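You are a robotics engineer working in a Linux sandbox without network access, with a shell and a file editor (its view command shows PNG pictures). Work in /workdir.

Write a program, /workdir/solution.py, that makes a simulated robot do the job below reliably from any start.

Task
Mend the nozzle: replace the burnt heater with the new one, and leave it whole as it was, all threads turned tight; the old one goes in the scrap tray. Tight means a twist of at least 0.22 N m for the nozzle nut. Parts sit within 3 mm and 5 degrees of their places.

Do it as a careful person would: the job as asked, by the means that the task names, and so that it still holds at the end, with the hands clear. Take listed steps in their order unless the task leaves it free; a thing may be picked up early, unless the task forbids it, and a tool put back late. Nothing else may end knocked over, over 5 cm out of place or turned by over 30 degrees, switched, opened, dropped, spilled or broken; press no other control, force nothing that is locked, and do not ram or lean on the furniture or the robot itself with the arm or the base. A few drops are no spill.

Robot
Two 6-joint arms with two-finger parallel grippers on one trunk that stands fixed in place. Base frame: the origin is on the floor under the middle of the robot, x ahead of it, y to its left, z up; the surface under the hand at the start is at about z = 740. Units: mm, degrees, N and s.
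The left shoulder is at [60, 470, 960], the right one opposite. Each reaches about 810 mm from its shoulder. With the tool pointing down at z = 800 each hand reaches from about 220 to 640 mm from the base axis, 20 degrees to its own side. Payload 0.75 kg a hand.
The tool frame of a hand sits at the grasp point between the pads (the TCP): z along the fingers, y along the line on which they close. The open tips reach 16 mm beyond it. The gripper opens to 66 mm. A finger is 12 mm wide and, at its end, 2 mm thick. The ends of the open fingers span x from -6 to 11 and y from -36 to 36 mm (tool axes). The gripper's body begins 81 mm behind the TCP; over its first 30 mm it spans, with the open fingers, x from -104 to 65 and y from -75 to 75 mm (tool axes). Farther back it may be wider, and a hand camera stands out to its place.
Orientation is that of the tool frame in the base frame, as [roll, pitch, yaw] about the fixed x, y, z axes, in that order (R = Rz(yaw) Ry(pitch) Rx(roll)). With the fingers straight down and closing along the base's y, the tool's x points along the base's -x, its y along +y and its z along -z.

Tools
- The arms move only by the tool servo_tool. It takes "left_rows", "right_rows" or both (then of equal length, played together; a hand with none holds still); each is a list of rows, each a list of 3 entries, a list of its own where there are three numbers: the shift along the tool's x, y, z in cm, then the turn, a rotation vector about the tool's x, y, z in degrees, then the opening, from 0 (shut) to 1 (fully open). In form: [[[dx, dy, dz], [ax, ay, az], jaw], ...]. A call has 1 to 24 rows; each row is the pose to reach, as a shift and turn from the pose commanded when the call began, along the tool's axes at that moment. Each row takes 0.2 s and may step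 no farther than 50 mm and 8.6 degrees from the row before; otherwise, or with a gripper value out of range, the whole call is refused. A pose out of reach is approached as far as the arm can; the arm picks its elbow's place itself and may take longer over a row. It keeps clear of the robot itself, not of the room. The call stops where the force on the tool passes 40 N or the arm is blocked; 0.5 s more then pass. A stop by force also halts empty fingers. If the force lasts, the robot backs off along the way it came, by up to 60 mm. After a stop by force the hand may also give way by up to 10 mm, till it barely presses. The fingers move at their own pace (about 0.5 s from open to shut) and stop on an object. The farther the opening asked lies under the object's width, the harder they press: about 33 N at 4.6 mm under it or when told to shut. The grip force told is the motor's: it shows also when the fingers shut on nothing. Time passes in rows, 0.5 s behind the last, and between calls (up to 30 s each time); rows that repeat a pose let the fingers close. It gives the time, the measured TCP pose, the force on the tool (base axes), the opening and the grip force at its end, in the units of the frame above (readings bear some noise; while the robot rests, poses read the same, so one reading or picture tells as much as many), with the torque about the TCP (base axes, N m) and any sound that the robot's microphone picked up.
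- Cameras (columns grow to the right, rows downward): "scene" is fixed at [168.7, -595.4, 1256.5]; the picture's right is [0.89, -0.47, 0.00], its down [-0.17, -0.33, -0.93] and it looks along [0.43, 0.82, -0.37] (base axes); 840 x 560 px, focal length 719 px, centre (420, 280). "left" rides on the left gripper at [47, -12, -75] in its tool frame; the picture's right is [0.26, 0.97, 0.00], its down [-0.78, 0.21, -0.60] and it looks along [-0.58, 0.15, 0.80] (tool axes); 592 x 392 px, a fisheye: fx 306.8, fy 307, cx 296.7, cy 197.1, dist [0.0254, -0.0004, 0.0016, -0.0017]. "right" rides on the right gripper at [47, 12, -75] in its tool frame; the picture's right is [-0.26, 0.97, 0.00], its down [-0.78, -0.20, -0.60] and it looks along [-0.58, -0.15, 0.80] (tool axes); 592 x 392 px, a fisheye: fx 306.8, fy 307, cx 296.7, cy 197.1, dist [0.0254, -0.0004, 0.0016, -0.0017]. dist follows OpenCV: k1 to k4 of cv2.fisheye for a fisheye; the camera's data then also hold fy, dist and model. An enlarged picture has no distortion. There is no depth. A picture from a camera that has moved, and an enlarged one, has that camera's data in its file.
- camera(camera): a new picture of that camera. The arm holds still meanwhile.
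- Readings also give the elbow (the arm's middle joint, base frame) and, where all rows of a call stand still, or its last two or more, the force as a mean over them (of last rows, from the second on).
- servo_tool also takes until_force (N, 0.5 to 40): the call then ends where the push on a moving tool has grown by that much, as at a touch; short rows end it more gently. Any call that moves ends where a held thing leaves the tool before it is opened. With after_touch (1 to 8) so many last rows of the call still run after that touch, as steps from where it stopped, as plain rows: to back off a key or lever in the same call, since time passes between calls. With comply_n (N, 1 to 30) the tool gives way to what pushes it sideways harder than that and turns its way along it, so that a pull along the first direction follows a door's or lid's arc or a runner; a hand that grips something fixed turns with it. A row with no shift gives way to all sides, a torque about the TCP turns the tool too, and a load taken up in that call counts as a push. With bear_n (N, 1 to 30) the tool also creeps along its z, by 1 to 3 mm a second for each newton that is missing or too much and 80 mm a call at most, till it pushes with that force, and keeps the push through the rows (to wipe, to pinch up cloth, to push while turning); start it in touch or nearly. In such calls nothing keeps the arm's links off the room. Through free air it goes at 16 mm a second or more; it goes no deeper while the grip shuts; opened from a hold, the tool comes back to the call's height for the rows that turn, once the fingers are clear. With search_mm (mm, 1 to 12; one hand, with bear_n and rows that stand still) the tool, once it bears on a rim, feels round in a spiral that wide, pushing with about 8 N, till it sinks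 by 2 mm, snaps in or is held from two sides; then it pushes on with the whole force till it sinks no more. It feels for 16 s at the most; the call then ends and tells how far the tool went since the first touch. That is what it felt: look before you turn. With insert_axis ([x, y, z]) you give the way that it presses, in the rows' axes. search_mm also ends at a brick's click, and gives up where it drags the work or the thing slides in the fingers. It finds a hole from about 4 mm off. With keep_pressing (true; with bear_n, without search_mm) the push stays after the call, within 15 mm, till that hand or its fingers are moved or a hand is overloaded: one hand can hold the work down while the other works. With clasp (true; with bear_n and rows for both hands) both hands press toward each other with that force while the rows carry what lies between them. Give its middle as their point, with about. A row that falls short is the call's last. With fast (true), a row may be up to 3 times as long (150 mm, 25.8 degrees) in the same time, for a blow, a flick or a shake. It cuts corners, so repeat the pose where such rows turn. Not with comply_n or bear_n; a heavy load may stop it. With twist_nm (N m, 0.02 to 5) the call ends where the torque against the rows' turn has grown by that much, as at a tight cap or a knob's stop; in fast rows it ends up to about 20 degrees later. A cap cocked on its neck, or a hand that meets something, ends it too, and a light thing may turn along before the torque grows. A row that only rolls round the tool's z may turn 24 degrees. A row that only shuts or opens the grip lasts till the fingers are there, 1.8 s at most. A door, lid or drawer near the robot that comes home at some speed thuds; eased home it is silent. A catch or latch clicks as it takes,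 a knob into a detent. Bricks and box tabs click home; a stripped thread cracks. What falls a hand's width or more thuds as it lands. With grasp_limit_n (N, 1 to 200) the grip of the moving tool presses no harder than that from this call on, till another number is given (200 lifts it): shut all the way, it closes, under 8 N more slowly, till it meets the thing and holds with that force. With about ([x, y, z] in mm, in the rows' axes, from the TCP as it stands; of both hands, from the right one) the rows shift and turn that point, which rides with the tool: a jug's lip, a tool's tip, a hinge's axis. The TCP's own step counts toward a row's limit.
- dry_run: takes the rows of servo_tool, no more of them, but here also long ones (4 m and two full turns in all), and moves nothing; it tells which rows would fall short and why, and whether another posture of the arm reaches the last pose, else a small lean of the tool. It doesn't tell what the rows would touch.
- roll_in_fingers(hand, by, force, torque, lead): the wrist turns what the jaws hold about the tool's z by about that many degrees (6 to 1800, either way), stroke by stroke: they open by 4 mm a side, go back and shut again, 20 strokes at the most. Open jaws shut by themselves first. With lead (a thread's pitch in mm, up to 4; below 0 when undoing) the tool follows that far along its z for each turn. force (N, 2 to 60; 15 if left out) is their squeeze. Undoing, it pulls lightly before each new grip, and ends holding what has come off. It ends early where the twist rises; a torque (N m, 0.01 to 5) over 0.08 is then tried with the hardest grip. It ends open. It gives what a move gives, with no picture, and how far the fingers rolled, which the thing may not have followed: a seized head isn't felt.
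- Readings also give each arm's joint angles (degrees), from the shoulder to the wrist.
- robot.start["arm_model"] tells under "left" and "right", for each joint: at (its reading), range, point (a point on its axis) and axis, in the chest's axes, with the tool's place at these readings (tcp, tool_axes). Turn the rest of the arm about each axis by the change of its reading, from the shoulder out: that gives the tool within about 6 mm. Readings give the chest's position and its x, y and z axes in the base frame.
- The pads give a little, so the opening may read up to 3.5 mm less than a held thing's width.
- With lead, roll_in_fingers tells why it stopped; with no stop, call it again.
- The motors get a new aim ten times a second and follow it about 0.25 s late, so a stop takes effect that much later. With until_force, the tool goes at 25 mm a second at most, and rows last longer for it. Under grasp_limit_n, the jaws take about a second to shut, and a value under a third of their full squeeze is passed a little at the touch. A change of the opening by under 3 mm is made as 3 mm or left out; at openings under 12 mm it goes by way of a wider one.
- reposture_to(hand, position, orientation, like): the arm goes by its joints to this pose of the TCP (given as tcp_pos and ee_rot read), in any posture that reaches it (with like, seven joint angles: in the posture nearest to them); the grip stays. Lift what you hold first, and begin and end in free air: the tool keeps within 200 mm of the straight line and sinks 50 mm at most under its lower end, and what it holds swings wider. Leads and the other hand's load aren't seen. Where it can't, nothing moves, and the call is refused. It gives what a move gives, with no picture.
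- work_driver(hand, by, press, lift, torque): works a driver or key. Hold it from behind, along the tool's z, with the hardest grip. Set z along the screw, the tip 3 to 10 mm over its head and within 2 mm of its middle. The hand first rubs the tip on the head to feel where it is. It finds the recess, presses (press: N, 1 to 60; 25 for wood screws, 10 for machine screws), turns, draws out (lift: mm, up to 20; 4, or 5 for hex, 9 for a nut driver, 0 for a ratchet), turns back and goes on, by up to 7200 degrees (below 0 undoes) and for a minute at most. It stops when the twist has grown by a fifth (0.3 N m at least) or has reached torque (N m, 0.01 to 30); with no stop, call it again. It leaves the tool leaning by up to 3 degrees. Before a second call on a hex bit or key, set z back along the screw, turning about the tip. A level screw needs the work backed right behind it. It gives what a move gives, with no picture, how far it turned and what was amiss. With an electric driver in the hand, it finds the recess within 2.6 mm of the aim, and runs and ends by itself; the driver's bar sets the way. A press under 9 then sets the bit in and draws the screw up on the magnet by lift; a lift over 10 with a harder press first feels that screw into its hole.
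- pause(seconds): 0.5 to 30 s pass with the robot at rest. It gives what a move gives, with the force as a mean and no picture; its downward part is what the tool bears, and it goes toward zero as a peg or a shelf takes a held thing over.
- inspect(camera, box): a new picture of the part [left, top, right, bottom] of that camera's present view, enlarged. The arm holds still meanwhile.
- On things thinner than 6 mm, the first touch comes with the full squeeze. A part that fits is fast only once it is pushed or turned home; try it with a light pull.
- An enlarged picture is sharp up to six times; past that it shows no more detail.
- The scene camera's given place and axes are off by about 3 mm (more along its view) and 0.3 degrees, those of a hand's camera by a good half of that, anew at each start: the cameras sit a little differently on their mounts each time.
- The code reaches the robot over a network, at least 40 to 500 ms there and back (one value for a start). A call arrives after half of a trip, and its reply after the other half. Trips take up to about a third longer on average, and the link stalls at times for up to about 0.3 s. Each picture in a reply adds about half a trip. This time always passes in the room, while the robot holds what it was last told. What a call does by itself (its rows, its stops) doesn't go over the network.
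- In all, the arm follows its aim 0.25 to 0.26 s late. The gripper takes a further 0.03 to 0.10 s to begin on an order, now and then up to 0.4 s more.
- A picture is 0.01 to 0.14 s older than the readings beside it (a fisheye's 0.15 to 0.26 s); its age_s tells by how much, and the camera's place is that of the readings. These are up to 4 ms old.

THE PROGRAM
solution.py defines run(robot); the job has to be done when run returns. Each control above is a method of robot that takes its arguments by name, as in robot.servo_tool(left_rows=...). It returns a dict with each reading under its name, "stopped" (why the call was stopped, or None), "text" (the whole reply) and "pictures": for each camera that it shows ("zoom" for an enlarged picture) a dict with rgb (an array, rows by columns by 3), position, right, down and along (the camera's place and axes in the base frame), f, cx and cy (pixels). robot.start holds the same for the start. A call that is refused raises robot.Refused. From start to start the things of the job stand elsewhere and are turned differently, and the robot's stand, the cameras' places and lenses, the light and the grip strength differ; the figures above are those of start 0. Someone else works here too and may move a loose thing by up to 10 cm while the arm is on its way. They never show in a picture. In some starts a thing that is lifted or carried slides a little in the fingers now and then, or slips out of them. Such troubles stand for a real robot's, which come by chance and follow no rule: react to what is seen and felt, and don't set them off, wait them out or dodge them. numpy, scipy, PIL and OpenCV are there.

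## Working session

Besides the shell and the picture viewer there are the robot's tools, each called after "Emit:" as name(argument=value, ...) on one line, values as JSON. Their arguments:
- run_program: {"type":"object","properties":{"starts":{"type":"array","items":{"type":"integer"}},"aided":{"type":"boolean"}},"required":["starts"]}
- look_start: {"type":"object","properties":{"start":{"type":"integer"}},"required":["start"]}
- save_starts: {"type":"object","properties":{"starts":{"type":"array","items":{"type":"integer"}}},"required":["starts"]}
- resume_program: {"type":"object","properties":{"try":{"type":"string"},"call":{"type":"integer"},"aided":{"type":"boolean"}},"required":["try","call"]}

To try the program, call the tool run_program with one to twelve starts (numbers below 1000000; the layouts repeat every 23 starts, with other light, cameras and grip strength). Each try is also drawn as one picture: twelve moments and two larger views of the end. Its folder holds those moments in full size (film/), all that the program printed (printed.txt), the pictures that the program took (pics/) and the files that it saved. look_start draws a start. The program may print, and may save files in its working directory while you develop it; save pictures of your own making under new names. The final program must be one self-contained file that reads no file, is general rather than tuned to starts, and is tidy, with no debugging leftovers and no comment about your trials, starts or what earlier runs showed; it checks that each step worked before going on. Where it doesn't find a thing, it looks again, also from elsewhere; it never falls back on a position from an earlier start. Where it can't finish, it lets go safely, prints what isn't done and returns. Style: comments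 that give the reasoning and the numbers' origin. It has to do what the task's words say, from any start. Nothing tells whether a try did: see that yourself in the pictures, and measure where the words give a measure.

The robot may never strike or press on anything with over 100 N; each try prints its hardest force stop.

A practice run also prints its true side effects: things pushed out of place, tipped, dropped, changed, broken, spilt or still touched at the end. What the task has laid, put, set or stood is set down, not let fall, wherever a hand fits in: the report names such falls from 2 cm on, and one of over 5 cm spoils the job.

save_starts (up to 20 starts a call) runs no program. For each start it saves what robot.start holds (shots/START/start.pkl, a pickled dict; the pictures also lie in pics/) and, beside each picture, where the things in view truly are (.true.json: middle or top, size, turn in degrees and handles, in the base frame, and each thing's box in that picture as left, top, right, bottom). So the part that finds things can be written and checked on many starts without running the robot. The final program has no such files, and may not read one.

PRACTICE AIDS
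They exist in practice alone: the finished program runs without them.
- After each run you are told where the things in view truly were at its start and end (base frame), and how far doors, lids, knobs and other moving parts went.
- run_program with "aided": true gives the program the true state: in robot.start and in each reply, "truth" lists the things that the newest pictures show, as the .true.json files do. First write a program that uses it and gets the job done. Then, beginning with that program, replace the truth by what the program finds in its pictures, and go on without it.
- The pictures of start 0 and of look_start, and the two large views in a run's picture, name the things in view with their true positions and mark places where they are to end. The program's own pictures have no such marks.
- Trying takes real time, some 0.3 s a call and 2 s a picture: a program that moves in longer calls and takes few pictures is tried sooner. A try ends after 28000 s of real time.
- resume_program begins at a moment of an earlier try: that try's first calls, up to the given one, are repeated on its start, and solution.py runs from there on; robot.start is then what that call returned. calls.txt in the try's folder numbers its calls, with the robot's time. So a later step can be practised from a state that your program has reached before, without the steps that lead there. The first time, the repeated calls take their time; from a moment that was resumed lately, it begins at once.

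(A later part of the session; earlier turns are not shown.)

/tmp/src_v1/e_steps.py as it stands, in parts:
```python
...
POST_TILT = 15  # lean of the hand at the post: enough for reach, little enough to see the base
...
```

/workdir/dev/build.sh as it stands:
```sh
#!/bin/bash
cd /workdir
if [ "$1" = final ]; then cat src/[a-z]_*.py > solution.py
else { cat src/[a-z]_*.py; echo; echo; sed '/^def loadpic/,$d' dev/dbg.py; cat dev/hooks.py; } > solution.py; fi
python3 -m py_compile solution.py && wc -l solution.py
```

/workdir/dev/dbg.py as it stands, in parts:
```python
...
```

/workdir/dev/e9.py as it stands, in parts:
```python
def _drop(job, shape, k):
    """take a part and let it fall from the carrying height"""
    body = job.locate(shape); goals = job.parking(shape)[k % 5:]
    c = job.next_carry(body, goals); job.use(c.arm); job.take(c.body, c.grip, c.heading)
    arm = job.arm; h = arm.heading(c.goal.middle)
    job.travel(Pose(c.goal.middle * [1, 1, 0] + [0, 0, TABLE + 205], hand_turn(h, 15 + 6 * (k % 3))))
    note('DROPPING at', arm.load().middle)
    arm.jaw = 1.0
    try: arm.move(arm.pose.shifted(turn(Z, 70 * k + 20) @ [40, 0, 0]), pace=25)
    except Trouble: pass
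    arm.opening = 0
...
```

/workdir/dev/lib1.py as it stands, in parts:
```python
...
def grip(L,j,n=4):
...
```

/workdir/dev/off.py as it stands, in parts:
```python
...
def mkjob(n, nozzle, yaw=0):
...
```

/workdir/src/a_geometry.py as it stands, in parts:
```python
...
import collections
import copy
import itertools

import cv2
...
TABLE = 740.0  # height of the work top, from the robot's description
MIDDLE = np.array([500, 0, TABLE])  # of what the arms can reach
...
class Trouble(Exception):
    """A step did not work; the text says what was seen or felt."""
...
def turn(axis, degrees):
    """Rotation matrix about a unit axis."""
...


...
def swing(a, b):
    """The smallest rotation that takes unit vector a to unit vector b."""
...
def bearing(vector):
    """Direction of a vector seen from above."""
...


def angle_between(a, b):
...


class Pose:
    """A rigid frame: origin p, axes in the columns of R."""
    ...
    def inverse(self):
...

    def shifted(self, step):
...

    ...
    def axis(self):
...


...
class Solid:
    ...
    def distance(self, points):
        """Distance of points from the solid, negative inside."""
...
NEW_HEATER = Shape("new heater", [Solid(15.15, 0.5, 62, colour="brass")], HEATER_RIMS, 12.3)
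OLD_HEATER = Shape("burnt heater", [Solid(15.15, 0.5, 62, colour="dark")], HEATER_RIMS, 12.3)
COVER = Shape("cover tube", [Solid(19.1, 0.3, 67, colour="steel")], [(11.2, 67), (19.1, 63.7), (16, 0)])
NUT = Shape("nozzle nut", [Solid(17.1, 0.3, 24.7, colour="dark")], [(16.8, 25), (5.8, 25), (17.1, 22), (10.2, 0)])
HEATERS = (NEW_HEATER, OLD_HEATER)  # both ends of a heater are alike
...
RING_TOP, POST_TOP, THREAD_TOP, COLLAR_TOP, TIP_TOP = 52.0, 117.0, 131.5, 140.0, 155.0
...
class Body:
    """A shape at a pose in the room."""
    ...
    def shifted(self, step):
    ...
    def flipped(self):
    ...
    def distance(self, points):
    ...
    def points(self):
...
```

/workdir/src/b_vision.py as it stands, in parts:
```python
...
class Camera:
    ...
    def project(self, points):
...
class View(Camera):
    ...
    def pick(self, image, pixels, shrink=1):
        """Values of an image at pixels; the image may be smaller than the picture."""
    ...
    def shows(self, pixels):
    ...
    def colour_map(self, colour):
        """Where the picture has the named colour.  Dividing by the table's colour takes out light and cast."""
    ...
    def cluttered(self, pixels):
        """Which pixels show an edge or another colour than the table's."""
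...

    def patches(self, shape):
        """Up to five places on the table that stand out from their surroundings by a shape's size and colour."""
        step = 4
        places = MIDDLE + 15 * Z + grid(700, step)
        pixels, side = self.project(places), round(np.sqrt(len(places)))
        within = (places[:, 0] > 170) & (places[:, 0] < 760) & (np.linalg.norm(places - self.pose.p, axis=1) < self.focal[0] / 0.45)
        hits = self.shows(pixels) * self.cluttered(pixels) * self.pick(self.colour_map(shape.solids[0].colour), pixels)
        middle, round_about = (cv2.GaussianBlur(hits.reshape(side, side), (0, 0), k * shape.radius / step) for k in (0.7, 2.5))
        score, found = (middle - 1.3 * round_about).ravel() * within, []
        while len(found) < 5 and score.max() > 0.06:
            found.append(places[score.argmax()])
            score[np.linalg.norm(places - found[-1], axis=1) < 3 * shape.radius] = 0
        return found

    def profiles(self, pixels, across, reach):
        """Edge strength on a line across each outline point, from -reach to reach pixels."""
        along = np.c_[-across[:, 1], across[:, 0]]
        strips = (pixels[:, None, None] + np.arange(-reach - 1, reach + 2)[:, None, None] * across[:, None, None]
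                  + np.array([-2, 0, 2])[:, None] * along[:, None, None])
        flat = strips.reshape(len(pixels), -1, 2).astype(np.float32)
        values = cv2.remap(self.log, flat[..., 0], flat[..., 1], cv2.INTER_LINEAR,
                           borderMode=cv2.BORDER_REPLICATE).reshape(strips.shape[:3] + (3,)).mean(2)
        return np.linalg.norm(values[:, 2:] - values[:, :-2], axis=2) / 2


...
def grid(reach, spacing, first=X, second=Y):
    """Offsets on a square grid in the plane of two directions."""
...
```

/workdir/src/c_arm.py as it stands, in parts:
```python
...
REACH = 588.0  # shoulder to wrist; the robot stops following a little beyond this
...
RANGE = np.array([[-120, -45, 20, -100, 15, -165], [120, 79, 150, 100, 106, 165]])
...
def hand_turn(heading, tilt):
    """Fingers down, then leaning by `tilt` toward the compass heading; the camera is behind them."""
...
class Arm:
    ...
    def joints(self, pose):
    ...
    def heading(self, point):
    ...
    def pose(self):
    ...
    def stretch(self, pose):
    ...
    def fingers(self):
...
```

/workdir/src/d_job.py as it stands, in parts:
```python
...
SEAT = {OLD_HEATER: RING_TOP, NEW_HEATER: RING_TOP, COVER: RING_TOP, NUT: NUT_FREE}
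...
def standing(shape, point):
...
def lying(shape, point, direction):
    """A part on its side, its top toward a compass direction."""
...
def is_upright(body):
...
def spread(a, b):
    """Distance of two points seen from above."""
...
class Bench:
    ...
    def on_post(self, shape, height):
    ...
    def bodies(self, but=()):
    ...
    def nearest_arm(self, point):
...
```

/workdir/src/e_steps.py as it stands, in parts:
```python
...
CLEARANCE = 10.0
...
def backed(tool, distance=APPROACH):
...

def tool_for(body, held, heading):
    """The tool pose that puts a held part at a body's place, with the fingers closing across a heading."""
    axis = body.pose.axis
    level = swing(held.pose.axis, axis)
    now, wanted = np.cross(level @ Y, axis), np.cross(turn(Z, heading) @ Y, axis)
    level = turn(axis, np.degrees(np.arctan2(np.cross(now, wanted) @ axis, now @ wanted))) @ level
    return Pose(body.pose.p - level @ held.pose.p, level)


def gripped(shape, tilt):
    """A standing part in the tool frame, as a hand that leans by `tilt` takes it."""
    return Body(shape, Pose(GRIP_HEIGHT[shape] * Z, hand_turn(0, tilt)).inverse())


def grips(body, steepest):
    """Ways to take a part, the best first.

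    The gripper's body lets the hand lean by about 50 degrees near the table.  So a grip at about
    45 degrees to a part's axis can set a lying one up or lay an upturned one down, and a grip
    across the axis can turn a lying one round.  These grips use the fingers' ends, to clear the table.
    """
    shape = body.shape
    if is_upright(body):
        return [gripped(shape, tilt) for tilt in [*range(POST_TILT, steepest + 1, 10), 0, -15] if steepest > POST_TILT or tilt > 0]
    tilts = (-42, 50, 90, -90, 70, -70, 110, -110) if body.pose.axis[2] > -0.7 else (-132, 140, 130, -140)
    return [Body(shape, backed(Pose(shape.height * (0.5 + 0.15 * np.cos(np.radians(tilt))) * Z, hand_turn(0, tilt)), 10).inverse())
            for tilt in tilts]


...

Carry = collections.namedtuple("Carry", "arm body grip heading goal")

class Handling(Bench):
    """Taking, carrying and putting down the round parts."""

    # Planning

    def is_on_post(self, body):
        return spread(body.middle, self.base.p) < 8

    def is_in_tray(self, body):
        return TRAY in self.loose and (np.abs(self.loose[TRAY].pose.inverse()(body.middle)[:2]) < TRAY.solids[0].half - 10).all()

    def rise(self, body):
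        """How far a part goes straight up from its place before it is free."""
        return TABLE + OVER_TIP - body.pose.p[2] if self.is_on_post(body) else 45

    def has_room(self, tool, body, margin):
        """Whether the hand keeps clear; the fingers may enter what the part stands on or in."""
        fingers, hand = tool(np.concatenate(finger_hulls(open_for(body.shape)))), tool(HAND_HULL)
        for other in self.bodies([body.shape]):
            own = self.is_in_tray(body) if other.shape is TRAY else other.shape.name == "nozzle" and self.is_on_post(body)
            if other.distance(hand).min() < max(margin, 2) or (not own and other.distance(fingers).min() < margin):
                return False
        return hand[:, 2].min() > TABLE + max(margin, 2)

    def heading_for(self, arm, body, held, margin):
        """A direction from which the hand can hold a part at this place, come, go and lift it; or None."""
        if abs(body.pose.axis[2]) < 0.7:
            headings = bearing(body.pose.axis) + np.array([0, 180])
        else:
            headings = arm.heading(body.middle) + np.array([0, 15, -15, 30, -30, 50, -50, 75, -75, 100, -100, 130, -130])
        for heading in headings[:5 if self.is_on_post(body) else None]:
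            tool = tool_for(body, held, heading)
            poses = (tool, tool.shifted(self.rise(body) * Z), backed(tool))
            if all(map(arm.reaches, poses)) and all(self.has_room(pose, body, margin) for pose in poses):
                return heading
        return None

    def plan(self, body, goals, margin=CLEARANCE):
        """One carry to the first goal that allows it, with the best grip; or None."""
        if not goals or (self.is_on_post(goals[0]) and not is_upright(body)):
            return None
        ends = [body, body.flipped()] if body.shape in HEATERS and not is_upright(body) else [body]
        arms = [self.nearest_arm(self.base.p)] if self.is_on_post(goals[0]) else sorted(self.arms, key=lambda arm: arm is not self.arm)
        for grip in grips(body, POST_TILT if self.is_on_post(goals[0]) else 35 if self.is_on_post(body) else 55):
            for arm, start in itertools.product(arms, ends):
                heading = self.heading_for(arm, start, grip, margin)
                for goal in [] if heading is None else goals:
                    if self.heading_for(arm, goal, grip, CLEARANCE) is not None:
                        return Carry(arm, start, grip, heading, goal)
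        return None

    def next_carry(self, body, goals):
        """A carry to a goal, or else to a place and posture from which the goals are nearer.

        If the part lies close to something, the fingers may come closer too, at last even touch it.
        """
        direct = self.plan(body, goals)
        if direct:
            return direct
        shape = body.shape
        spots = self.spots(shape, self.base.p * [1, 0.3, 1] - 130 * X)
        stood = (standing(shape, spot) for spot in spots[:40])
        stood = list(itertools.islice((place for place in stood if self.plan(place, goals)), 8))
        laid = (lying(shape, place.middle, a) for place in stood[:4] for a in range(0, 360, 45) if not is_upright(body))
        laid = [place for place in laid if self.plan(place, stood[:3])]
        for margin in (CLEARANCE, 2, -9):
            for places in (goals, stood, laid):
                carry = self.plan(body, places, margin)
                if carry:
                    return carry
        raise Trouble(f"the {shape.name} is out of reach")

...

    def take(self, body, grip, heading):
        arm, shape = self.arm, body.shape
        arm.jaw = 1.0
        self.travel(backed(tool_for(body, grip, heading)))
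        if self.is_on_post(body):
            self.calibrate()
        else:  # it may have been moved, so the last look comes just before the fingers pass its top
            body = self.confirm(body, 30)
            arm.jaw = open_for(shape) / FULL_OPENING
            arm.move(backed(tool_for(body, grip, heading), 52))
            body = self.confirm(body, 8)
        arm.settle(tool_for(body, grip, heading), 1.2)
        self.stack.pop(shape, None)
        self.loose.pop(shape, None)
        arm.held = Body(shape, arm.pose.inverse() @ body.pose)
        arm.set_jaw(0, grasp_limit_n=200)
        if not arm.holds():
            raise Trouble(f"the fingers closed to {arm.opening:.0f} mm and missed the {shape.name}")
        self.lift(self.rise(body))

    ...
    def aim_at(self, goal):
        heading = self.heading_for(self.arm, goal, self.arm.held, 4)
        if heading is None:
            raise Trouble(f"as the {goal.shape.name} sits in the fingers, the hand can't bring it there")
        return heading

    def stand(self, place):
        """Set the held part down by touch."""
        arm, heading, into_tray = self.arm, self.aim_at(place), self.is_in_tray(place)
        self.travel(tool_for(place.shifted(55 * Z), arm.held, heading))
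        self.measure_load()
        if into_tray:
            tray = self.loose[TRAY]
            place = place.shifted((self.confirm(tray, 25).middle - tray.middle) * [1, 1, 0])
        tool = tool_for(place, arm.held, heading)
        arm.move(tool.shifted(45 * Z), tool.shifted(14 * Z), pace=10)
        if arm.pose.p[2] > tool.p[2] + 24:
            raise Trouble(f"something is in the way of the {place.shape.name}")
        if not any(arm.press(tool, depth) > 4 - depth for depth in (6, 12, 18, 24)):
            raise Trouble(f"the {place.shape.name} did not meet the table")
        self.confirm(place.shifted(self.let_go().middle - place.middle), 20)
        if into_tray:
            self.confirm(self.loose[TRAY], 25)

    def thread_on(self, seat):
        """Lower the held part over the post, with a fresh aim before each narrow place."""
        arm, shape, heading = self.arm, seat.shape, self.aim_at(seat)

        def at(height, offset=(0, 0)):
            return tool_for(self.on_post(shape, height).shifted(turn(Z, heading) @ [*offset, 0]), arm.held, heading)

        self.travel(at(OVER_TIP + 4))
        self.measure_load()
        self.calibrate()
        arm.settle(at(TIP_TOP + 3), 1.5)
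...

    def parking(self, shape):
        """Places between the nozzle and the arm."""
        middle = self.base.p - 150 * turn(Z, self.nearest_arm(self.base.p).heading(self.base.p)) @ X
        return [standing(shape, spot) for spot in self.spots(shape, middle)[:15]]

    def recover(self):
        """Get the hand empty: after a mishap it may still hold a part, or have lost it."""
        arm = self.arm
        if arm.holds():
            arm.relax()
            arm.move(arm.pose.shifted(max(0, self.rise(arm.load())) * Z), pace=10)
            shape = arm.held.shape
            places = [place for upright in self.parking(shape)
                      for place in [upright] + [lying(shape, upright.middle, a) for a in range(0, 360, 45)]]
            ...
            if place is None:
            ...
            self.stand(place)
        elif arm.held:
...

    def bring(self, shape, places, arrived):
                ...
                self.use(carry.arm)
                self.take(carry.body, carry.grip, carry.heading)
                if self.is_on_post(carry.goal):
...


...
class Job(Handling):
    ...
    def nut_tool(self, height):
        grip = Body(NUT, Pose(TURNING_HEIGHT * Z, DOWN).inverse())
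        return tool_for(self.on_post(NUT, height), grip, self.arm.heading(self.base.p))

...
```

```bash
cd /workdir; python3 - <<'EOF'
p='src/b_vision.py'; s=open(p).read()
old=s[s.index('    def patches(self'):s.index('    def profiles(self')]
new='''    def patches(self, shape):
        """Up to ten places on the table that stand out from their surroundings by a shape's size and colour."""
        step = 4
        places = MIDDLE + shape.height / 2 * Z + grid(700, step)
        pixels, side = self.project(places), round(np.sqrt(len(places)))
        hits = self.shows(pixels) * self.cluttered(pixels) * self.pick(self.colour_map(shape.solids[0].colour), pixels)
        middle, round_about = (cv2.GaussianBlur(hits.reshape(side, side), (0, 0), k * shape.radius / step) for k in (1, 4))
        reachable = (places[:, 0] > 170) & (places[:, 0] < 760)
        sharp = np.linalg.norm(places - self.pose.p, axis=1) < 2.2 * self.focal[0]  # a pixel spans under 2.2 mm
        score, found = (middle - round_about).ravel() * reachable * sharp, []
        while len(found) < 10 and score.max() > 0.12:
            found.append(places[score.argmax()])
            score[np.linalg.norm(places - found[-1], axis=1) < 3.5 * shape.radius] = 0
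        return found

'''
s=s.replace(old,new)
open(p,'w').write(s)

p='src/e_steps.py'; s=open(p).read()
old=s[s.index('        shape = body.shape\n        spots = self.spots'):s.index('        laid = (lying')]
new='''        shape, stood = body.shape, []
        for middle in (self.yard, self.base.p * [1, 0.3, 1] - 130 * X):  # the second is within reach of both arms
            places = (standing(shape, spot) for spot in self.spots(shape, middle)[:30])
            stood += itertools.islice((place for place in places if self.plan(place, goals)), 5)
'''
s=s.replace(old,new)
s=s.replace('''for place in stood[:4] for a in range(0, 360, 45) if not is_upright(body))
        laid = [place for place in laid if self.plan(place, stood[:3])]''','''for place in stood[::2] for a in range(0, 360, 45) if not is_upright(body))
        laid = [place for place in laid if self.plan(place, stood[::2])]''')
old=s[s.index('    def parking(self'):s.index('    def recover(self')]
new='''    def parking(self, shape):
        return [standing(shape, spot) for spot in self.spots(shape, self.yard)[:15]]

'''
s=s.replace(old,new)
s=s.replace('''    # Planning

''','''    # Planning

    @property
    def yard(self):
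        """Where parts are put down meanwhile: between the nozzle and its arm."""
        return self.base.p - 150 * turn(Z, self.nearest_arm(self.base.p).heading(self.base.p)) @ X

''')
open(p,'w').write(s)
EOF
cat > /tmp/t6.py <<'EOF'
exec(open('/workdir/dev/off.py').read())
import time
rng = np.random.default_rng(int(sys.argv[1]))
def mk(n, noz):
    job = mkjob(n, noz); job.stack = {OLD_HEATER: RING_TOP}
    def spots(shape, middle):
        cost = lambda place: spread(place, middle) + 2 * max(0, 400 - spread(place, job.nearest_arm(place).shoulder))
        places = middle + grid(200, 25)
        room = np.min([b.distance(places + 5 * Z) for b in job.bodies([shape])], axis=0)
        return sorted([p for p in places[room > 70] if 300 < p[0] < 680], key=cost)
    job.spots = spots
    return job
res = collections.Counter()
for trial in range(int(sys.argv[2])):
    n, noz = [(0,(490,200)),(1,(490,100)),(10,(540,150)),(2,(490,-100)),(7,(490,-150))][trial % 5]
    job = mk(n, noz); shape = [COVER, NUT, NEW_HEATER][trial % 3]
    for other in (NUT, COVER):
        if other is not shape: job.loose[other] = job.parking(other)[0]
    while True:
        p = (job.base.p + job.yard) / 2 + [*rng.normal(0, 90, 2), 0]
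        body = lying(shape, p, rng.uniform(0, 360)) if rng.random() < .8 else standing(shape, p).flipped()
        if p[0] > 200 and min(b.distance(body.points()).min() for b in job.bodies()) > 1: break
    b0 = body; path = []; t = time.time()
    if shape is not NUT: job.stack = {}
    goals = [job.on_post(shape, SEAT[shape])]
    if shape in HEATERS and body.pose.axis[2] < -.9: body = body.flipped()
    try:
        for k in range(6):
            job.loose[shape] = body
            c = job.next_carry(body, goals); path.append((c.arm.side[0], round(angle_between(c.grip.pose.axis, -Z)))); job.arm = c.arm
            body = c.goal
            if c.goal is goals[0]: break
        else: path.append('LOOP')
    except Trouble as e: path.append('FAIL')
    res[len(path) if path[-1] not in ('FAIL','LOOP') else path[-1]] += 1
    if path[-1] in ('FAIL','LOOP'): print(noz, shape.name, b0.middle, b0.pose.axis, f'r={spread(b0.middle, job.nearest_arm(job.base.p).shoulder):.0f} rel={bearing(b0.pose.axis)-job.nearest_arm(job.base.p).heading(b0.middle):.0f}', path, f'{time.time()-t:.1f}s', flush=True)
print(res)
EOF
(timeout 550 python3 /tmp/t6.py 1 75 > /tmp/o1 &  timeout 550 python3 /tmp/t6.py 2 75 > /tmp/o2; wait); cat /tmp/o1 /tmp/o2
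```

```text
(490, 100) nozzle nut [514.64 189.1  752.5 ] [ 0. -0. -1.] r=534 rel=-58 ['FAIL'] 2.2s
(540, 150) nozzle nut [416.1  185.11 752.5 ] [ 0. -0. -1.] r=456 rel=-51 ['FAIL'] 2.2s
(540, 150) nozzle nut [371.79 206.   752.5 ] [ 0. -0. -1.] r=409 rel=-50 ['FAIL'] 2.1s
(490, 200) nozzle nut [684.92 319.1  757.1 ] [ 0.34 -0.94  0.  ] r=643 rel=-56 ['FAIL'] 2.0s
(490, 200) cover tube [594.52 152.65 759.1 ] [-0.98 -0.18  0.  ] r=622 rel=-139 ['FAIL'] 1.7s
(490, 100) new heater [612.03   5.   755.15] [-0.76 -0.66  0.  ] r=722 rel=-99 ['FAIL'] 2.7s
(490, 100) nozzle nut [331.65  98.93 752.5 ] [ 0. -0. -1.] r=460 rel=-36 ['FAIL'] 2.4s
(490, 100) new heater [628.96  24.06 755.15] [-0.46  0.89  0.  ] r=723 rel=156 ['FAIL'] 2.7s
Counter({3: 41, 2: 23, 'FAIL': 8, 1: 3})
(490, -150) nozzle nut [ 466.78 -285.75  752.5 ] [ 0. -0. -1.] r=446 rel=-114 ['FAIL'] 2.2s
(490, 200) new heater [611.58  92.41 755.15] [0.79 0.61 0.  ] r=668 rel=72 ['FAIL'] 1.5s
(540, 150) nozzle nut [375.92 153.63 752.5 ] [ 0. -0. -1.] r=447 rel=-45 ['FAIL'] 2.4s
(490, -150) cover tube [ 517.07 -215.93  759.1 ] [0.81 0.59 0.  ] r=523 rel=7 ['FAIL'] 2.1s
(490, 100) new heater [646.9  173.58 755.15] [0.33 0.94 0.  ] r=658 rel=97 ['FAIL'] 2.7s
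(490, 100) cover tube [601.6   54.68 759.1 ] [-0.49 -0.87  0.  ] r=683 rel=-82 ['FAIL'] 1.8s
(540, 150) nozzle nut [509.46  14.44 757.1 ] [0.95 0.33 0.  ] r=640 rel=64 ['FAIL'] 1.8s
(490, 200) nozzle nut [305.04 186.63 752.5 ] [ 0. -0. -1.] r=375 rel=-41 ['FAIL'] 2.5s
(490, -100) nozzle nut [ 464.94 -289.48  752.5 ] [ 0. -0. -1.] r=443 rel=-114 ['FAIL'] 2.5s
(490, -100) new heater [ 609.42 -130.47  755.15] [-0.98  0.2   0.  ] r=646 rel=137 ['FAIL'] 3.9s
(490, -150) nozzle nut [ 310.03 -336.34  752.5 ] [ 0. -0. -1.] r=283 rel=-118 ['FAIL'] 2.5s
(540, 150) nozzle nut [388.6  116.51 752.5 ] [ 0. -0. -1.] r=483 rel=-43 ['FAIL'] 2.3s
(490, -100) new heater [ 594.19 -114.47  755.15] [-0.99 -0.14  0.  ] r=642 rel=-205 ['FAIL'] 3.9s
(490, 100) new heater [593.47 170.94 755.15] [-0.55 -0.83  0.  ] r=612 rel=-94 ['FAIL'] 2.7s
(540, 150) cover tube [471.36 122.06 759.1 ] [-0.05  1.    0.  ] r=539 rel=133 ['FAIL'] 1.6s
Counter({3: 37, 2: 21, 'FAIL': 15, 1: 2})
```

```bash
cd /workdir; cat > /tmp/t7.py <<'EOF'
exec(open('/workdir/dev/off.py').read())
job = mkjob(1, (490, 100)); job.stack = {}; arm = job.arm
def why(body, held, heading):
    tool = tool_for(body, held, heading); out = ''
    for pose in (tool, tool.shifted(45*Z), backed(tool)):
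        j = arm.joints(pose); bad = [str(i) + ('-' if j[i] < RANGE[0][i] else '+') for i in range(6) if not RANGE[0][i] < j[i] < RANGE[1][i]]
        if arm.stretch(pose) > REACH: return 'R'
        if bad: return bad[0]
        if not job.has_room(pose, body, 10): return 'room'
    return 'OK'
for shape in (NUT,):
  for r in (330, 400, 470):
    p = arm.shoulder + turn(Z, -10) @ X * r
    print(shape.name, r)
    for a in range(0, 360, 30):
        b = lying(shape, p, a - 10)
        row = []
        for tilt in (-42, 50, 90, -90, -132, 140, 130, -140):
            g = Body(shape, backed(Pose(shape.height * (0.5 + 0.15 * np.cos(np.radians(tilt))) * Z, hand_turn(0, tilt)), 10).inverse())
            ws = [why(b, g, bearing(b.pose.axis) + h) for h in (0, 180)]
            row.append(f'{tilt}:' + '/'.join(f'{w:4s}' for w in ws))
        print('  ', f'{a:3d}', ' '.join(row))
EOF
python3 /tmp/t7.py
```

```text
nozzle nut 330
     0 -42:R   /5-   50:OK  /R    90:OK  /1+   -90:1+  /5+   -132:1+  /3-   140:3-  /1+   130:3-  /1+   -140:1+  /3+  
    30 -42:1+  /5+   50:OK  /1+   90:OK  /1+   -90:1+  /OK   -132:1+  /3+   140:3+  /1+   130:3+  /1+   -140:1+  /3+  
    60 -42:1+  /OK   50:OK  /1+   90:OK  /1+   -90:1+  /OK   -132:1+  /OK   140:OK  /1+   130:OK  /1+   -140:1+  /room
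    90 -42:1+  /OK   50:OK  /1+   90:OK  /1+   -90:1+  /OK   -132:1+  /OK   140:OK  /1+   130:OK  /1+   -140:1+  /room
   120 -42:1+  /OK   50:OK  /1+   90:OK  /1+   -90:1+  /OK   -132:1+  /OK   140:OK  /1+   130:OK  /1+   -140:1+  /room
   150 -42:1+  /3-   50:3-  /1+   90:OK  /1+   -90:1+  /OK   -132:1+  /OK   140:5-  /1+   130:5-  /1+   -140:1+  /room
   180 -42:1+  /3-   50:3+  /1+   90:5-  /1+   -90:1+  /OK   -132:R   /OK   140:5-  /R    130:5-  /R    -140:R   /room
   210 -42:1+  /3+   50:3+  /1+   90:OK  /1+   -90:1+  /OK   -132:1+  /OK   140:5+  /1+   130:5+  /1+   -140:1+  /room
   240 -42:1+  /OK   50:OK  /1+   90:OK  /1+   -90:1+  /OK   -132:1+  /OK   140:OK  /1+   130:OK  /1+   -140:1+  /room
   270 -42:1+  /OK   50:OK  /1+   90:OK  /1+   -90:1+  /OK   -132:1+  /OK   140:OK  /1+   130:OK  /1+   -140:1+  /room
   300 -42:1+  /OK   50:OK  /1+   90:OK  /1+   -90:1+  /OK   -132:1+  /OK   140:OK  /1+   130:OK  /1+   -140:1+  /room
   330 -42:1+  /5-   50:OK  /1+   90:OK  /1+   -90:1+  /OK   -132:1+  /3-   140:3-  /1+   130:3-  /1+   -140:1+  /3-  
nozzle nut 400
     0 -42:R   /4+   50:4+  /R    90:OK  /1+   -90:1+  /5+   -132:1+  /3-   140:3-  /1+   130:3-  /1+   -140:1+  /3+  
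    30 -42:R   /4+   50:4+  /R    90:OK  /1+   -90:1+  /OK   -132:1+  /3+   140:3+  /1+   130:3+  /1+   -140:1+  /3+  
    60 -42:R   /OK   50:OK  /R    90:OK  /1+   -90:1+  /OK   -132:1+  /OK   140:OK  /1+   130:OK  /1+   -140:1+  /room
    90 -42:1+  /OK   50:OK  /1+   90:OK  /1+   -90:1+  /OK   -132:1+  /OK   140:OK  /1+   130:OK  /1+   -140:1+  /room
   120 -42:1+  /OK   50:OK  /1+   90:OK  /1+   -90:1+  /OK   -132:R   /OK   140:OK  /R    130:OK  /R    -140:R   /room
   150 -42:1+  /3-   50:3-  /1+   90:OK  /1+   -90:1+  /OK   -132:R   /4+   140:4+  /R    130:4+  /R    -140:R   /room
   180 -42:1+  /3-   50:3+  /1+   90:5-  /1+   -90:1+  /OK   -132:R   /R    140:4+  /R    130:5-  /R    -140:R   /4+  
   210 -42:1+  /3+   50:3+  /1+   90:OK  /1+   -90:1+  /OK   -132:R   /4+   140:4+  /R    130:4+  /R    -140:R   /room
   240 -42:1+  /OK   50:OK  /1+   90:OK  /1+   -90:1+  /OK   -132:R   /OK   140:OK  /R    130:OK  /R    -140:R   /room
   270 -42:1+  /OK   50:OK  /1+   90:OK  /1+   -90:1+  /OK   -132:1+  /OK   140:OK  /1+   130:OK  /1+   -140:1+  /room
   300 -42:R   /OK   50:OK  /R    90:OK  /1+   -90:1+  /OK   -132:1+  /OK   140:OK  /1+   130:OK  /1+   -140:1+  /room
   330 -42:R   /4+   50:4+  /R    90:OK  /1+   -90:1+  /OK   -132:1+  /3-   140:3-  /1+   130:3-  /1+   -140:1+  /3-  
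nozzle nut 470
     0 -42:R   /R    50:R   /R    90:OK  /R    -90:R   /5+   -132:1+  /3+   140:3-  /1+   130:3-  /1+   -140:1+  /3+  
    30 -42:R   /R    50:R   /R    90:OK  /R    -90:R   /OK   -132:1+  /3+   140:3+  /1+   130:OK  /1+   -140:1+  /3+  
    60 -42:R   /R    50:OK  /R    90:OK  /R    -90:R   /OK   -132:1+  /OK   140:OK  /1+   130:OK  /1+   -140:1+  /room
    90 -42:R   /OK   50:OK  /R    90:OK  /R    -90:R   /OK   -132:R   /OK   140:OK  /R    130:OK  /R    -140:R   /room
   120 -42:1+  /OK   50:OK  /1+   90:OK  /R    -90:R   /OK   -132:R   /R    140:R   /R    130:OK  /R    -140:R   /room
   150 -42:1+  /3-   50:OK  /1+   90:OK  /R    -90:R   /OK   -132:R   /R    140:R   /R    130:R   /R    -140:R   /R   
   180 -42:1+  /3-   50:3+  /1+   90:5-  /R    -90:R   /OK   -132:R   /R    140:R   /R    130:R   /R    -140:R   /R   
   210 -42:1+  /3+   50:OK  /1+   90:OK  /R    -90:R   /OK   -132:R   /R    140:R   /R    130:R   /R    -140:R   /R   
   240 -42:1+  /OK   50:OK  /1+   90:OK  /R    -90:R   /OK   -132:R   /R    140:R   /R    130:OK  /R    -140:R   /room
   270 -42:R   /OK   50:OK  /R    90:OK  /R    -90:R   /OK   -132:R   /OK   140:OK  /R    130:OK  /R    -140:R   /room
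   300 -42:R   /R    50:OK  /R    90:OK  /R    -90:R   /OK   -132:1+  /OK   140:OK  /1+   130:OK  /1+   -140:1+  /room
   330 -42:R   /R    50:R   /R    90:OK  /R    -90:R   /OK   -132:1+  /3-   140:3-  /1+   130:OK  /1+   -140:1+  /3-  
```

```bash
cd /workdir; sed -i '/^for shape in (NUT,):/,$d' /tmp/t7.py; cat >> /tmp/t7.py <<'EOF'
for r in (330, 400, 470):
    p = arm.shoulder + turn(Z, -10) @ X * r
    b = standing(NUT, p).flipped(); print(r)
    for tilt in (-132, 140, 130, -140):
        g = Body(NUT, backed(Pose(NUT.height * (0.5 + 0.15 * np.cos(np.radians(tilt))) * Z, hand_turn(0, tilt)), 10).inverse())
        print(tilt, [(h, why(b, g, h - 10)) for h in (0, 30, 50, 75, 100, 130, 180)], tool_for(b, g, -10).axis, tool_for(b, g, -10).p)
EOF
python3 /tmp/t7.py
```

```text
330
-132 [(0, '3-'), (30, '3+'), (50, '5-'), (75, 'OK'), (100, 'OK'), (130, 'OK'), (180, '5+')] [ 0.73 -0.13 -0.67] [377.67 414.09 761.7 ]
140 [(0, 'OK'), (30, 'OK'), (50, 'OK'), (75, 'OK'), (100, 'OK'), (130, 'OK'), (180, '3-')] [-0.63  0.11 -0.77] [391.32 411.68 763.03]
130 [(0, 'room'), (30, 'room'), (50, 'room'), (75, 'room'), (100, 'room'), (130, 'room'), (180, '3+')] [-0.75  0.13 -0.64] [392.53 411.47 761.34]
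-140 [(0, '3-'), (30, '3+'), (50, 'OK'), (75, 'OK'), (100, 'OK'), (130, 'OK'), (180, '5-')] [ 0.63 -0.11 -0.77] [378.66 413.91 763.03]
400
-132 [(0, '3-'), (30, '3+'), (50, 'OK'), (75, 'OK'), (100, 'OK'), (130, '4+'), (180, '4+')] [ 0.73 -0.13 -0.67] [446.6  401.93 761.7 ]
140 [(0, '4+'), (30, '4+'), (50, 'OK'), (75, 'OK'), (100, 'OK'), (130, 'OK'), (180, '3-')] [-0.63  0.11 -0.77] [460.25 399.52 763.03]
130 [(0, '4+'), (30, 'room'), (50, 'room'), (75, 'room'), (100, 'room'), (130, 'room'), (180, '3+')] [-0.75  0.13 -0.64] [461.47 399.31 761.34]
-140 [(0, '3-'), (30, '3+'), (50, 'OK'), (75, 'OK'), (100, 'OK'), (130, 'OK'), (180, '5-')] [ 0.63 -0.11 -0.77] [447.59 401.76 763.03]
470
-132 [(0, '3-'), (30, '3+'), (50, 'OK'), (75, 'OK'), (100, 'OK'), (130, '1+'), (180, 'R')] [ 0.73 -0.13 -0.67] [515.54 389.78 761.7 ]
140 [(0, 'R'), (30, 'R'), (50, 'R'), (75, 'OK'), (100, 'OK'), (130, 'OK'), (180, '3-')] [-0.63  0.11 -0.77] [529.19 387.37 763.03]
130 [(0, 'R'), (30, 'R'), (50, 'R'), (75, 'room'), (100, 'room'), (130, 'room'), (180, '3+')] [-0.75  0.13 -0.64] [530.4  387.16 761.34]
-140 [(0, '3-'), (30, 'OK'), (50, 'OK'), (75, 'OK'), (100, 'OK'), (130, 'R'), (180, 'R')] [ 0.63 -0.11 -0.77] [516.53 389.6  763.03]
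```

```bash
cd /workdir; sed '/^res = /,$d' /tmp/t6.py > /tmp/t8.py; cat >> /tmp/t8.py <<'EOF'
job = mk(10, (540,150)); shape = NUT; job.loose[COVER] = job.parking(COVER)[0]; print(job.loose[COVER].middle)
body = standing(NUT, [375.9,153.6]).flipped(); job.loose[NUT] = body
goals = [job.on_post(shape, SEAT[shape])]
places = [standing(shape, spot) for spot in job.spots(shape, job.yard)[:30]]
print([bool(job.plan(p, goals)) for p in places])
g = grips(places[0], 15); print(len(g), job.heading_for(job.arm, places[0], g[0], 10), job.heading_for(job.arm, goals[0], g[0], 10))
tool = tool_for(goals[0], g[0], job.arm.heading(goals[0].middle))
for pose in (tool, tool.shifted(job.rise(goals[0]) * Z), backed(tool)): print(job.arm.stretch(pose), job.arm.joints(pose), job.has_room(pose, goals[0], 10))
EOF
python3 /tmp/t8.py 1
```

```text
[415.18 233.19 773.5 ]
[True, True, True, True, True, True, True, True, True, True, True, True, True, True, True, True, True, True, True, True, True, True, True, True, True, True, True, True, True, True]
1 -45.658969545678595 -33.68455911091114
538.5611660745006 [-33.68  50.24  54.5   -0.    60.25   0.  ] True
549.9749304706656 [-33.68  48.2   49.58  -0.    67.22   0.  ] True
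540.8804622602374 [-33.68  42.76  53.54  -0.    68.7    0.  ] True
```

```bash
cd /workdir; cat >> /tmp/t8.py <<'EOF'
stood = places[:5]
laid = [lying(shape, place.middle, a) for place in stood[::2] for a in range(0, 360, 45)]
print([bool(job.plan(p, stood[::2])) for p in laid])
for g in grips(body, 55):
    print(job.heading_for(job.arm, body, g, 10), [job.heading_for(job.arm, p, g, 10) is not None for p in laid])
print(job.next_carry(body, goals))
EOF
python3 /tmp/t8.py 1 2>&1 | tail -12
```

```text
540.8804622602374 [-33.68  42.76  53.54  -0.    68.7    0.  ] True
[False, False, False, False, True, True, True, False, False, True, True, False, False, False, False, False, False, False, False, False, True, True, True, False]
4.963759790087096 [True, True, True, False, False, False, False, False, False, False, False, False, False, True, True, False, True, True, False, False, False, False, False, False]
-120.0362402099129 [True, True, False, False, False, False, False, False, False, False, False, False, False, True, True, False, True, True, False, False, False, False, False, False]
None [True, True, True, False, False, False, False, False, False, False, False, False, False, True, True, False, True, True, False, False, False, False, False, False]
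4.963759790087096 [False, False, False, False, False, False, False, False, False, False, False, False, False, False, False, False, False, False, False, False, False, False, False, False]
Traceback (most recent call last):
  File "/tmp/t8.py", line 26, in <module>
    print(job.next_carry(body, goals))
          ~~~~~~~~~~~~~~^^^^^^^^^^^^^
  File "sol", line 1206, in next_carry
Trouble: the nozzle nut is out of reach
```

```bash
cd /workdir; python3 - <<'EOF'
p='src/e_steps.py'; s=open(p).read()

old=s[s.index('def tool_for('):s.index('def gripped(')]
new='''def across(heading):
    """The level line on which the fingers close when the hand faces a compass heading."""
    return turn(Z, heading) @ Y


def tool_for(body, held, line):
    """The tool pose that puts a held part at a body's place, with the fingers closing about along a line."""
    axis = body.pose.axis
    level = swing(held.pose.axis, axis)
    now, wanted = np.cross(level @ Y, axis), np.cross(line, axis)
    level = turn(axis, np.degrees(np.arctan2(np.cross(now, wanted) @ axis, now @ wanted))) @ level
    return Pose(body.pose.p - level @ held.pose.p, level)


'''
s=s.replace(old,new)
s=s.replace('''    tilts = (-42, 50, 90, -90, 70, -70, 110, -110) if body.pose.axis[2] > -0.7 else (-132, 140, 130, -140)
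''','''    tilts = (-42, 50, 90, -90, 70, -70, 110, -110) * (body.pose.axis[2] > -0.7) + (-132, 140, 130)
'''.replace('(body.pose.axis[2] > -0.7)','bool(body.pose.axis[2] > -0.7)'))
s=s.replace('"arm body grip heading goal"','"arm body grip line goal"')

old=s[s.index('    def heading_for('):s.index('    # Doing')]
new='''    def line_for(self, arm, body, held, margin):
        """A line for the fingers to close on, so that the hand can hold a part at this place, come, go and lift it; or None."""
        axis = body.pose.axis
        if abs(axis[2]) < 0.7:  # a line that slopes by more would have the lower finger on the table
            lines = [turn(axis, spin) @ across(bearing(axis) + half) for spin in (0, 10, -10, 20, -20) for half in (0, 180)]
        else:
            turns = (0, 15, -15, 30, -30, 50, -50, 75, -75, 100, -100, 130, -130)
            lines = [across(arm.heading(body.middle) + a) for a in turns[:5 if self.is_on_post(body) else None]]
        for line in lines:
            tool = tool_for(body, held, line)
            poses = (tool, tool.shifted(self.rise(body) * Z), backed(tool))
            if all(map(arm.reaches, poses)) and all(self.has_room(pose, body, margin) for pose in poses):
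                return line
        return None

    def plan(self, body, goals, margin=CLEARANCE, suits=lambda goal: True):
        """One carry to the first goal that suits and allows it, with the best grip; or None."""
        if not goals or (self.is_on_post(goals[0]) and not is_upright(body)):
            return None
        ends = [body, body.flipped()] if body.shape in HEATERS and not is_upright(body) else [body]
        arms = [self.nearest_arm(self.base.p)] if self.is_on_post(goals[0]) else sorted(self.arms, key=lambda arm: arm is not self.arm)
        for grip in grips(body, POST_TILT if self.is_on_post(goals[0]) else 35 if self.is_on_post(body) else 55):
            for arm, start in itertools.product(arms, ends):
                line = self.line_for(arm, start, grip, margin)
                for goal in [] if line is None else goals:
                    if self.line_for(arm, goal, grip, CLEARANCE) is not None and suits(goal):
                        return Carry(arm, start, grip, line, goal)
        return None

    def next_carry(self, body, goals):
        """A carry to a goal, or else to a place and posture from which the goals are nearer.

        If the part lies close to something, the fingers may come closer too, at last even touch it.
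        """
        direct = self.plan(body, goals)
        if direct:
            return direct
        shape, between_arms = body.shape, self.base.p * [1, 0.3, 1] - 130 * X
        spots = self.spots(shape, self.yard)[:40] + self.spots(shape, between_arms)[:40]
        stood = [standing(shape, spot) for spot in spots]
        laid = [lying(shape, spot, a) for spot in spots[::4] for a in range(0, 360, 30) if not is_upright(body)]
        leads_to_goal = functools.cache(lambda place: self.plan(place, goals))
        leads_to_standing = functools.cache(lambda place: self.plan(place, stood[::4], CLEARANCE, leads_to_goal))
        for margin in (CLEARANCE, 2, -9):
            carry = (self.plan(body, goals, margin) or self.plan(body, stood, margin, leads_to_goal)
                     or self.plan(body, laid, margin, leads_to_standing))
            if carry:
                return carry
        raise Trouble(f"the {shape.name} is out of reach")

'''
s=s.replace(old,new)
s=s.replace('''        return hand[:, 2].min() > TABLE + max(margin, 2)
''','''        return hand[:, 2].min() > TABLE + max(margin, 2) and fingers[:, 2].min() > TABLE + min(margin / 5, 1)
''')
s=s.replace('def take(self, body, grip, heading):','def take(self, body, grip, line):')
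s=s.replace('tool_for(body, grip, heading)','tool_for(body, grip, line)')
s=s.replace('''        heading = self.heading_for(self.arm, goal, self.arm.held, 4)
        if heading is None:
            raise Trouble(f"as the {goal.shape.name} sits in the fingers, the hand can't bring it there")
        return heading
''','''        line = self.line_for(self.arm, goal, self.arm.held, 4) 
        if line is None:
            raise Trouble(f"as the {goal.shape.name} sits in the fingers, the hand can't bring it there")
        return line
'''.replace('4) \n','4)\n'))
s=s.replace('arm, heading, into_tray = ','arm, line, into_tray = ').replace('arm.held, heading)','arm.held, line)')
s=s.replace('arm, shape, heading = self.arm','arm, shape, line = self.arm')
s=s.replace('.shifted(turn(Z, heading) @ [*offset, 0])','.shifted(offset[0] * np.cross(line, Z) + offset[1] * line)')
s=s.replace('self.heading_for(','self.line_for(').replace('carry.heading','carry.line')
s=s.replace('grip, self.arm.heading(self.base.p))','grip, across(self.arm.heading(self.base.p)))')
open(p,'w').write(s)
p='src/a_geometry.py'; s=open(p).read()
s=s.replace('import copy\n','import copy\nimport functools\n'); open(p,'w').write(s)
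EOF
grep -n "heading" src/e_steps.py; sed -i 's/c.heading/c.line/' dev/e9.py
(timeout 550 python3 /tmp/t6.py 1 75 > /tmp/o1 2>&1 &  timeout 550 python3 /tmp/t6.py 2 75 > /tmp/o2 2>&1; wait); cat /tmp/o1 /tmp/o2
```

```text
21:def across(heading):
22:    """The level line on which the fingers close when the hand faces a compass heading."""
23:    return turn(Z, heading) @ Y
70:        return self.base.p - 150 * turn(Z, self.nearest_arm(self.base.p).heading(self.base.p)) @ X
98:            lines = [across(arm.heading(body.middle) + a) for a in turns[:5 if self.is_on_post(body) else None]]
327:        return tool_for(self.on_post(NUT, height), grip, across(self.arm.heading(self.base.p)))
(490, 100) new heater [612.03   5.   755.15] [-0.76 -0.66  0.  ] r=722 rel=-99 ['FAIL'] 0.4s
(490, 100) new heater [628.96  24.06 755.15] [-0.46  0.89  0.  ] r=723 rel=156 ['FAIL'] 0.4s
Counter({3: 47, 2: 23, 1: 3, 'FAIL': 2})
(490, -150) nozzle nut [ 466.78 -285.75  752.5 ] [ 0. -0. -1.] r=446 rel=-114 ['FAIL'] 0.1s
(490, 200) new heater [611.58  92.41 755.15] [0.79 0.61 0.  ] r=668 rel=72 ['FAIL'] 0.4s
(490, 100) cover tube [601.6   54.68 759.1 ] [-0.49 -0.87  0.  ] r=683 rel=-82 ['FAIL'] 0.2s
(490, -100) new heater [ 609.42 -130.47  755.15] [-0.98  0.2   0.  ] r=646 rel=137 ['FAIL'] 0.5s
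(490, -100) new heater [ 594.19 -114.47  755.15] [-0.99 -0.14  0.  ] r=642 rel=-205 ['FAIL'] 0.5s
Counter({3: 44, 2: 24, 'FAIL': 5, 1: 2})
```

```bash
cd /workdir; dev/build.sh
```

```text
1591 solution.py
```

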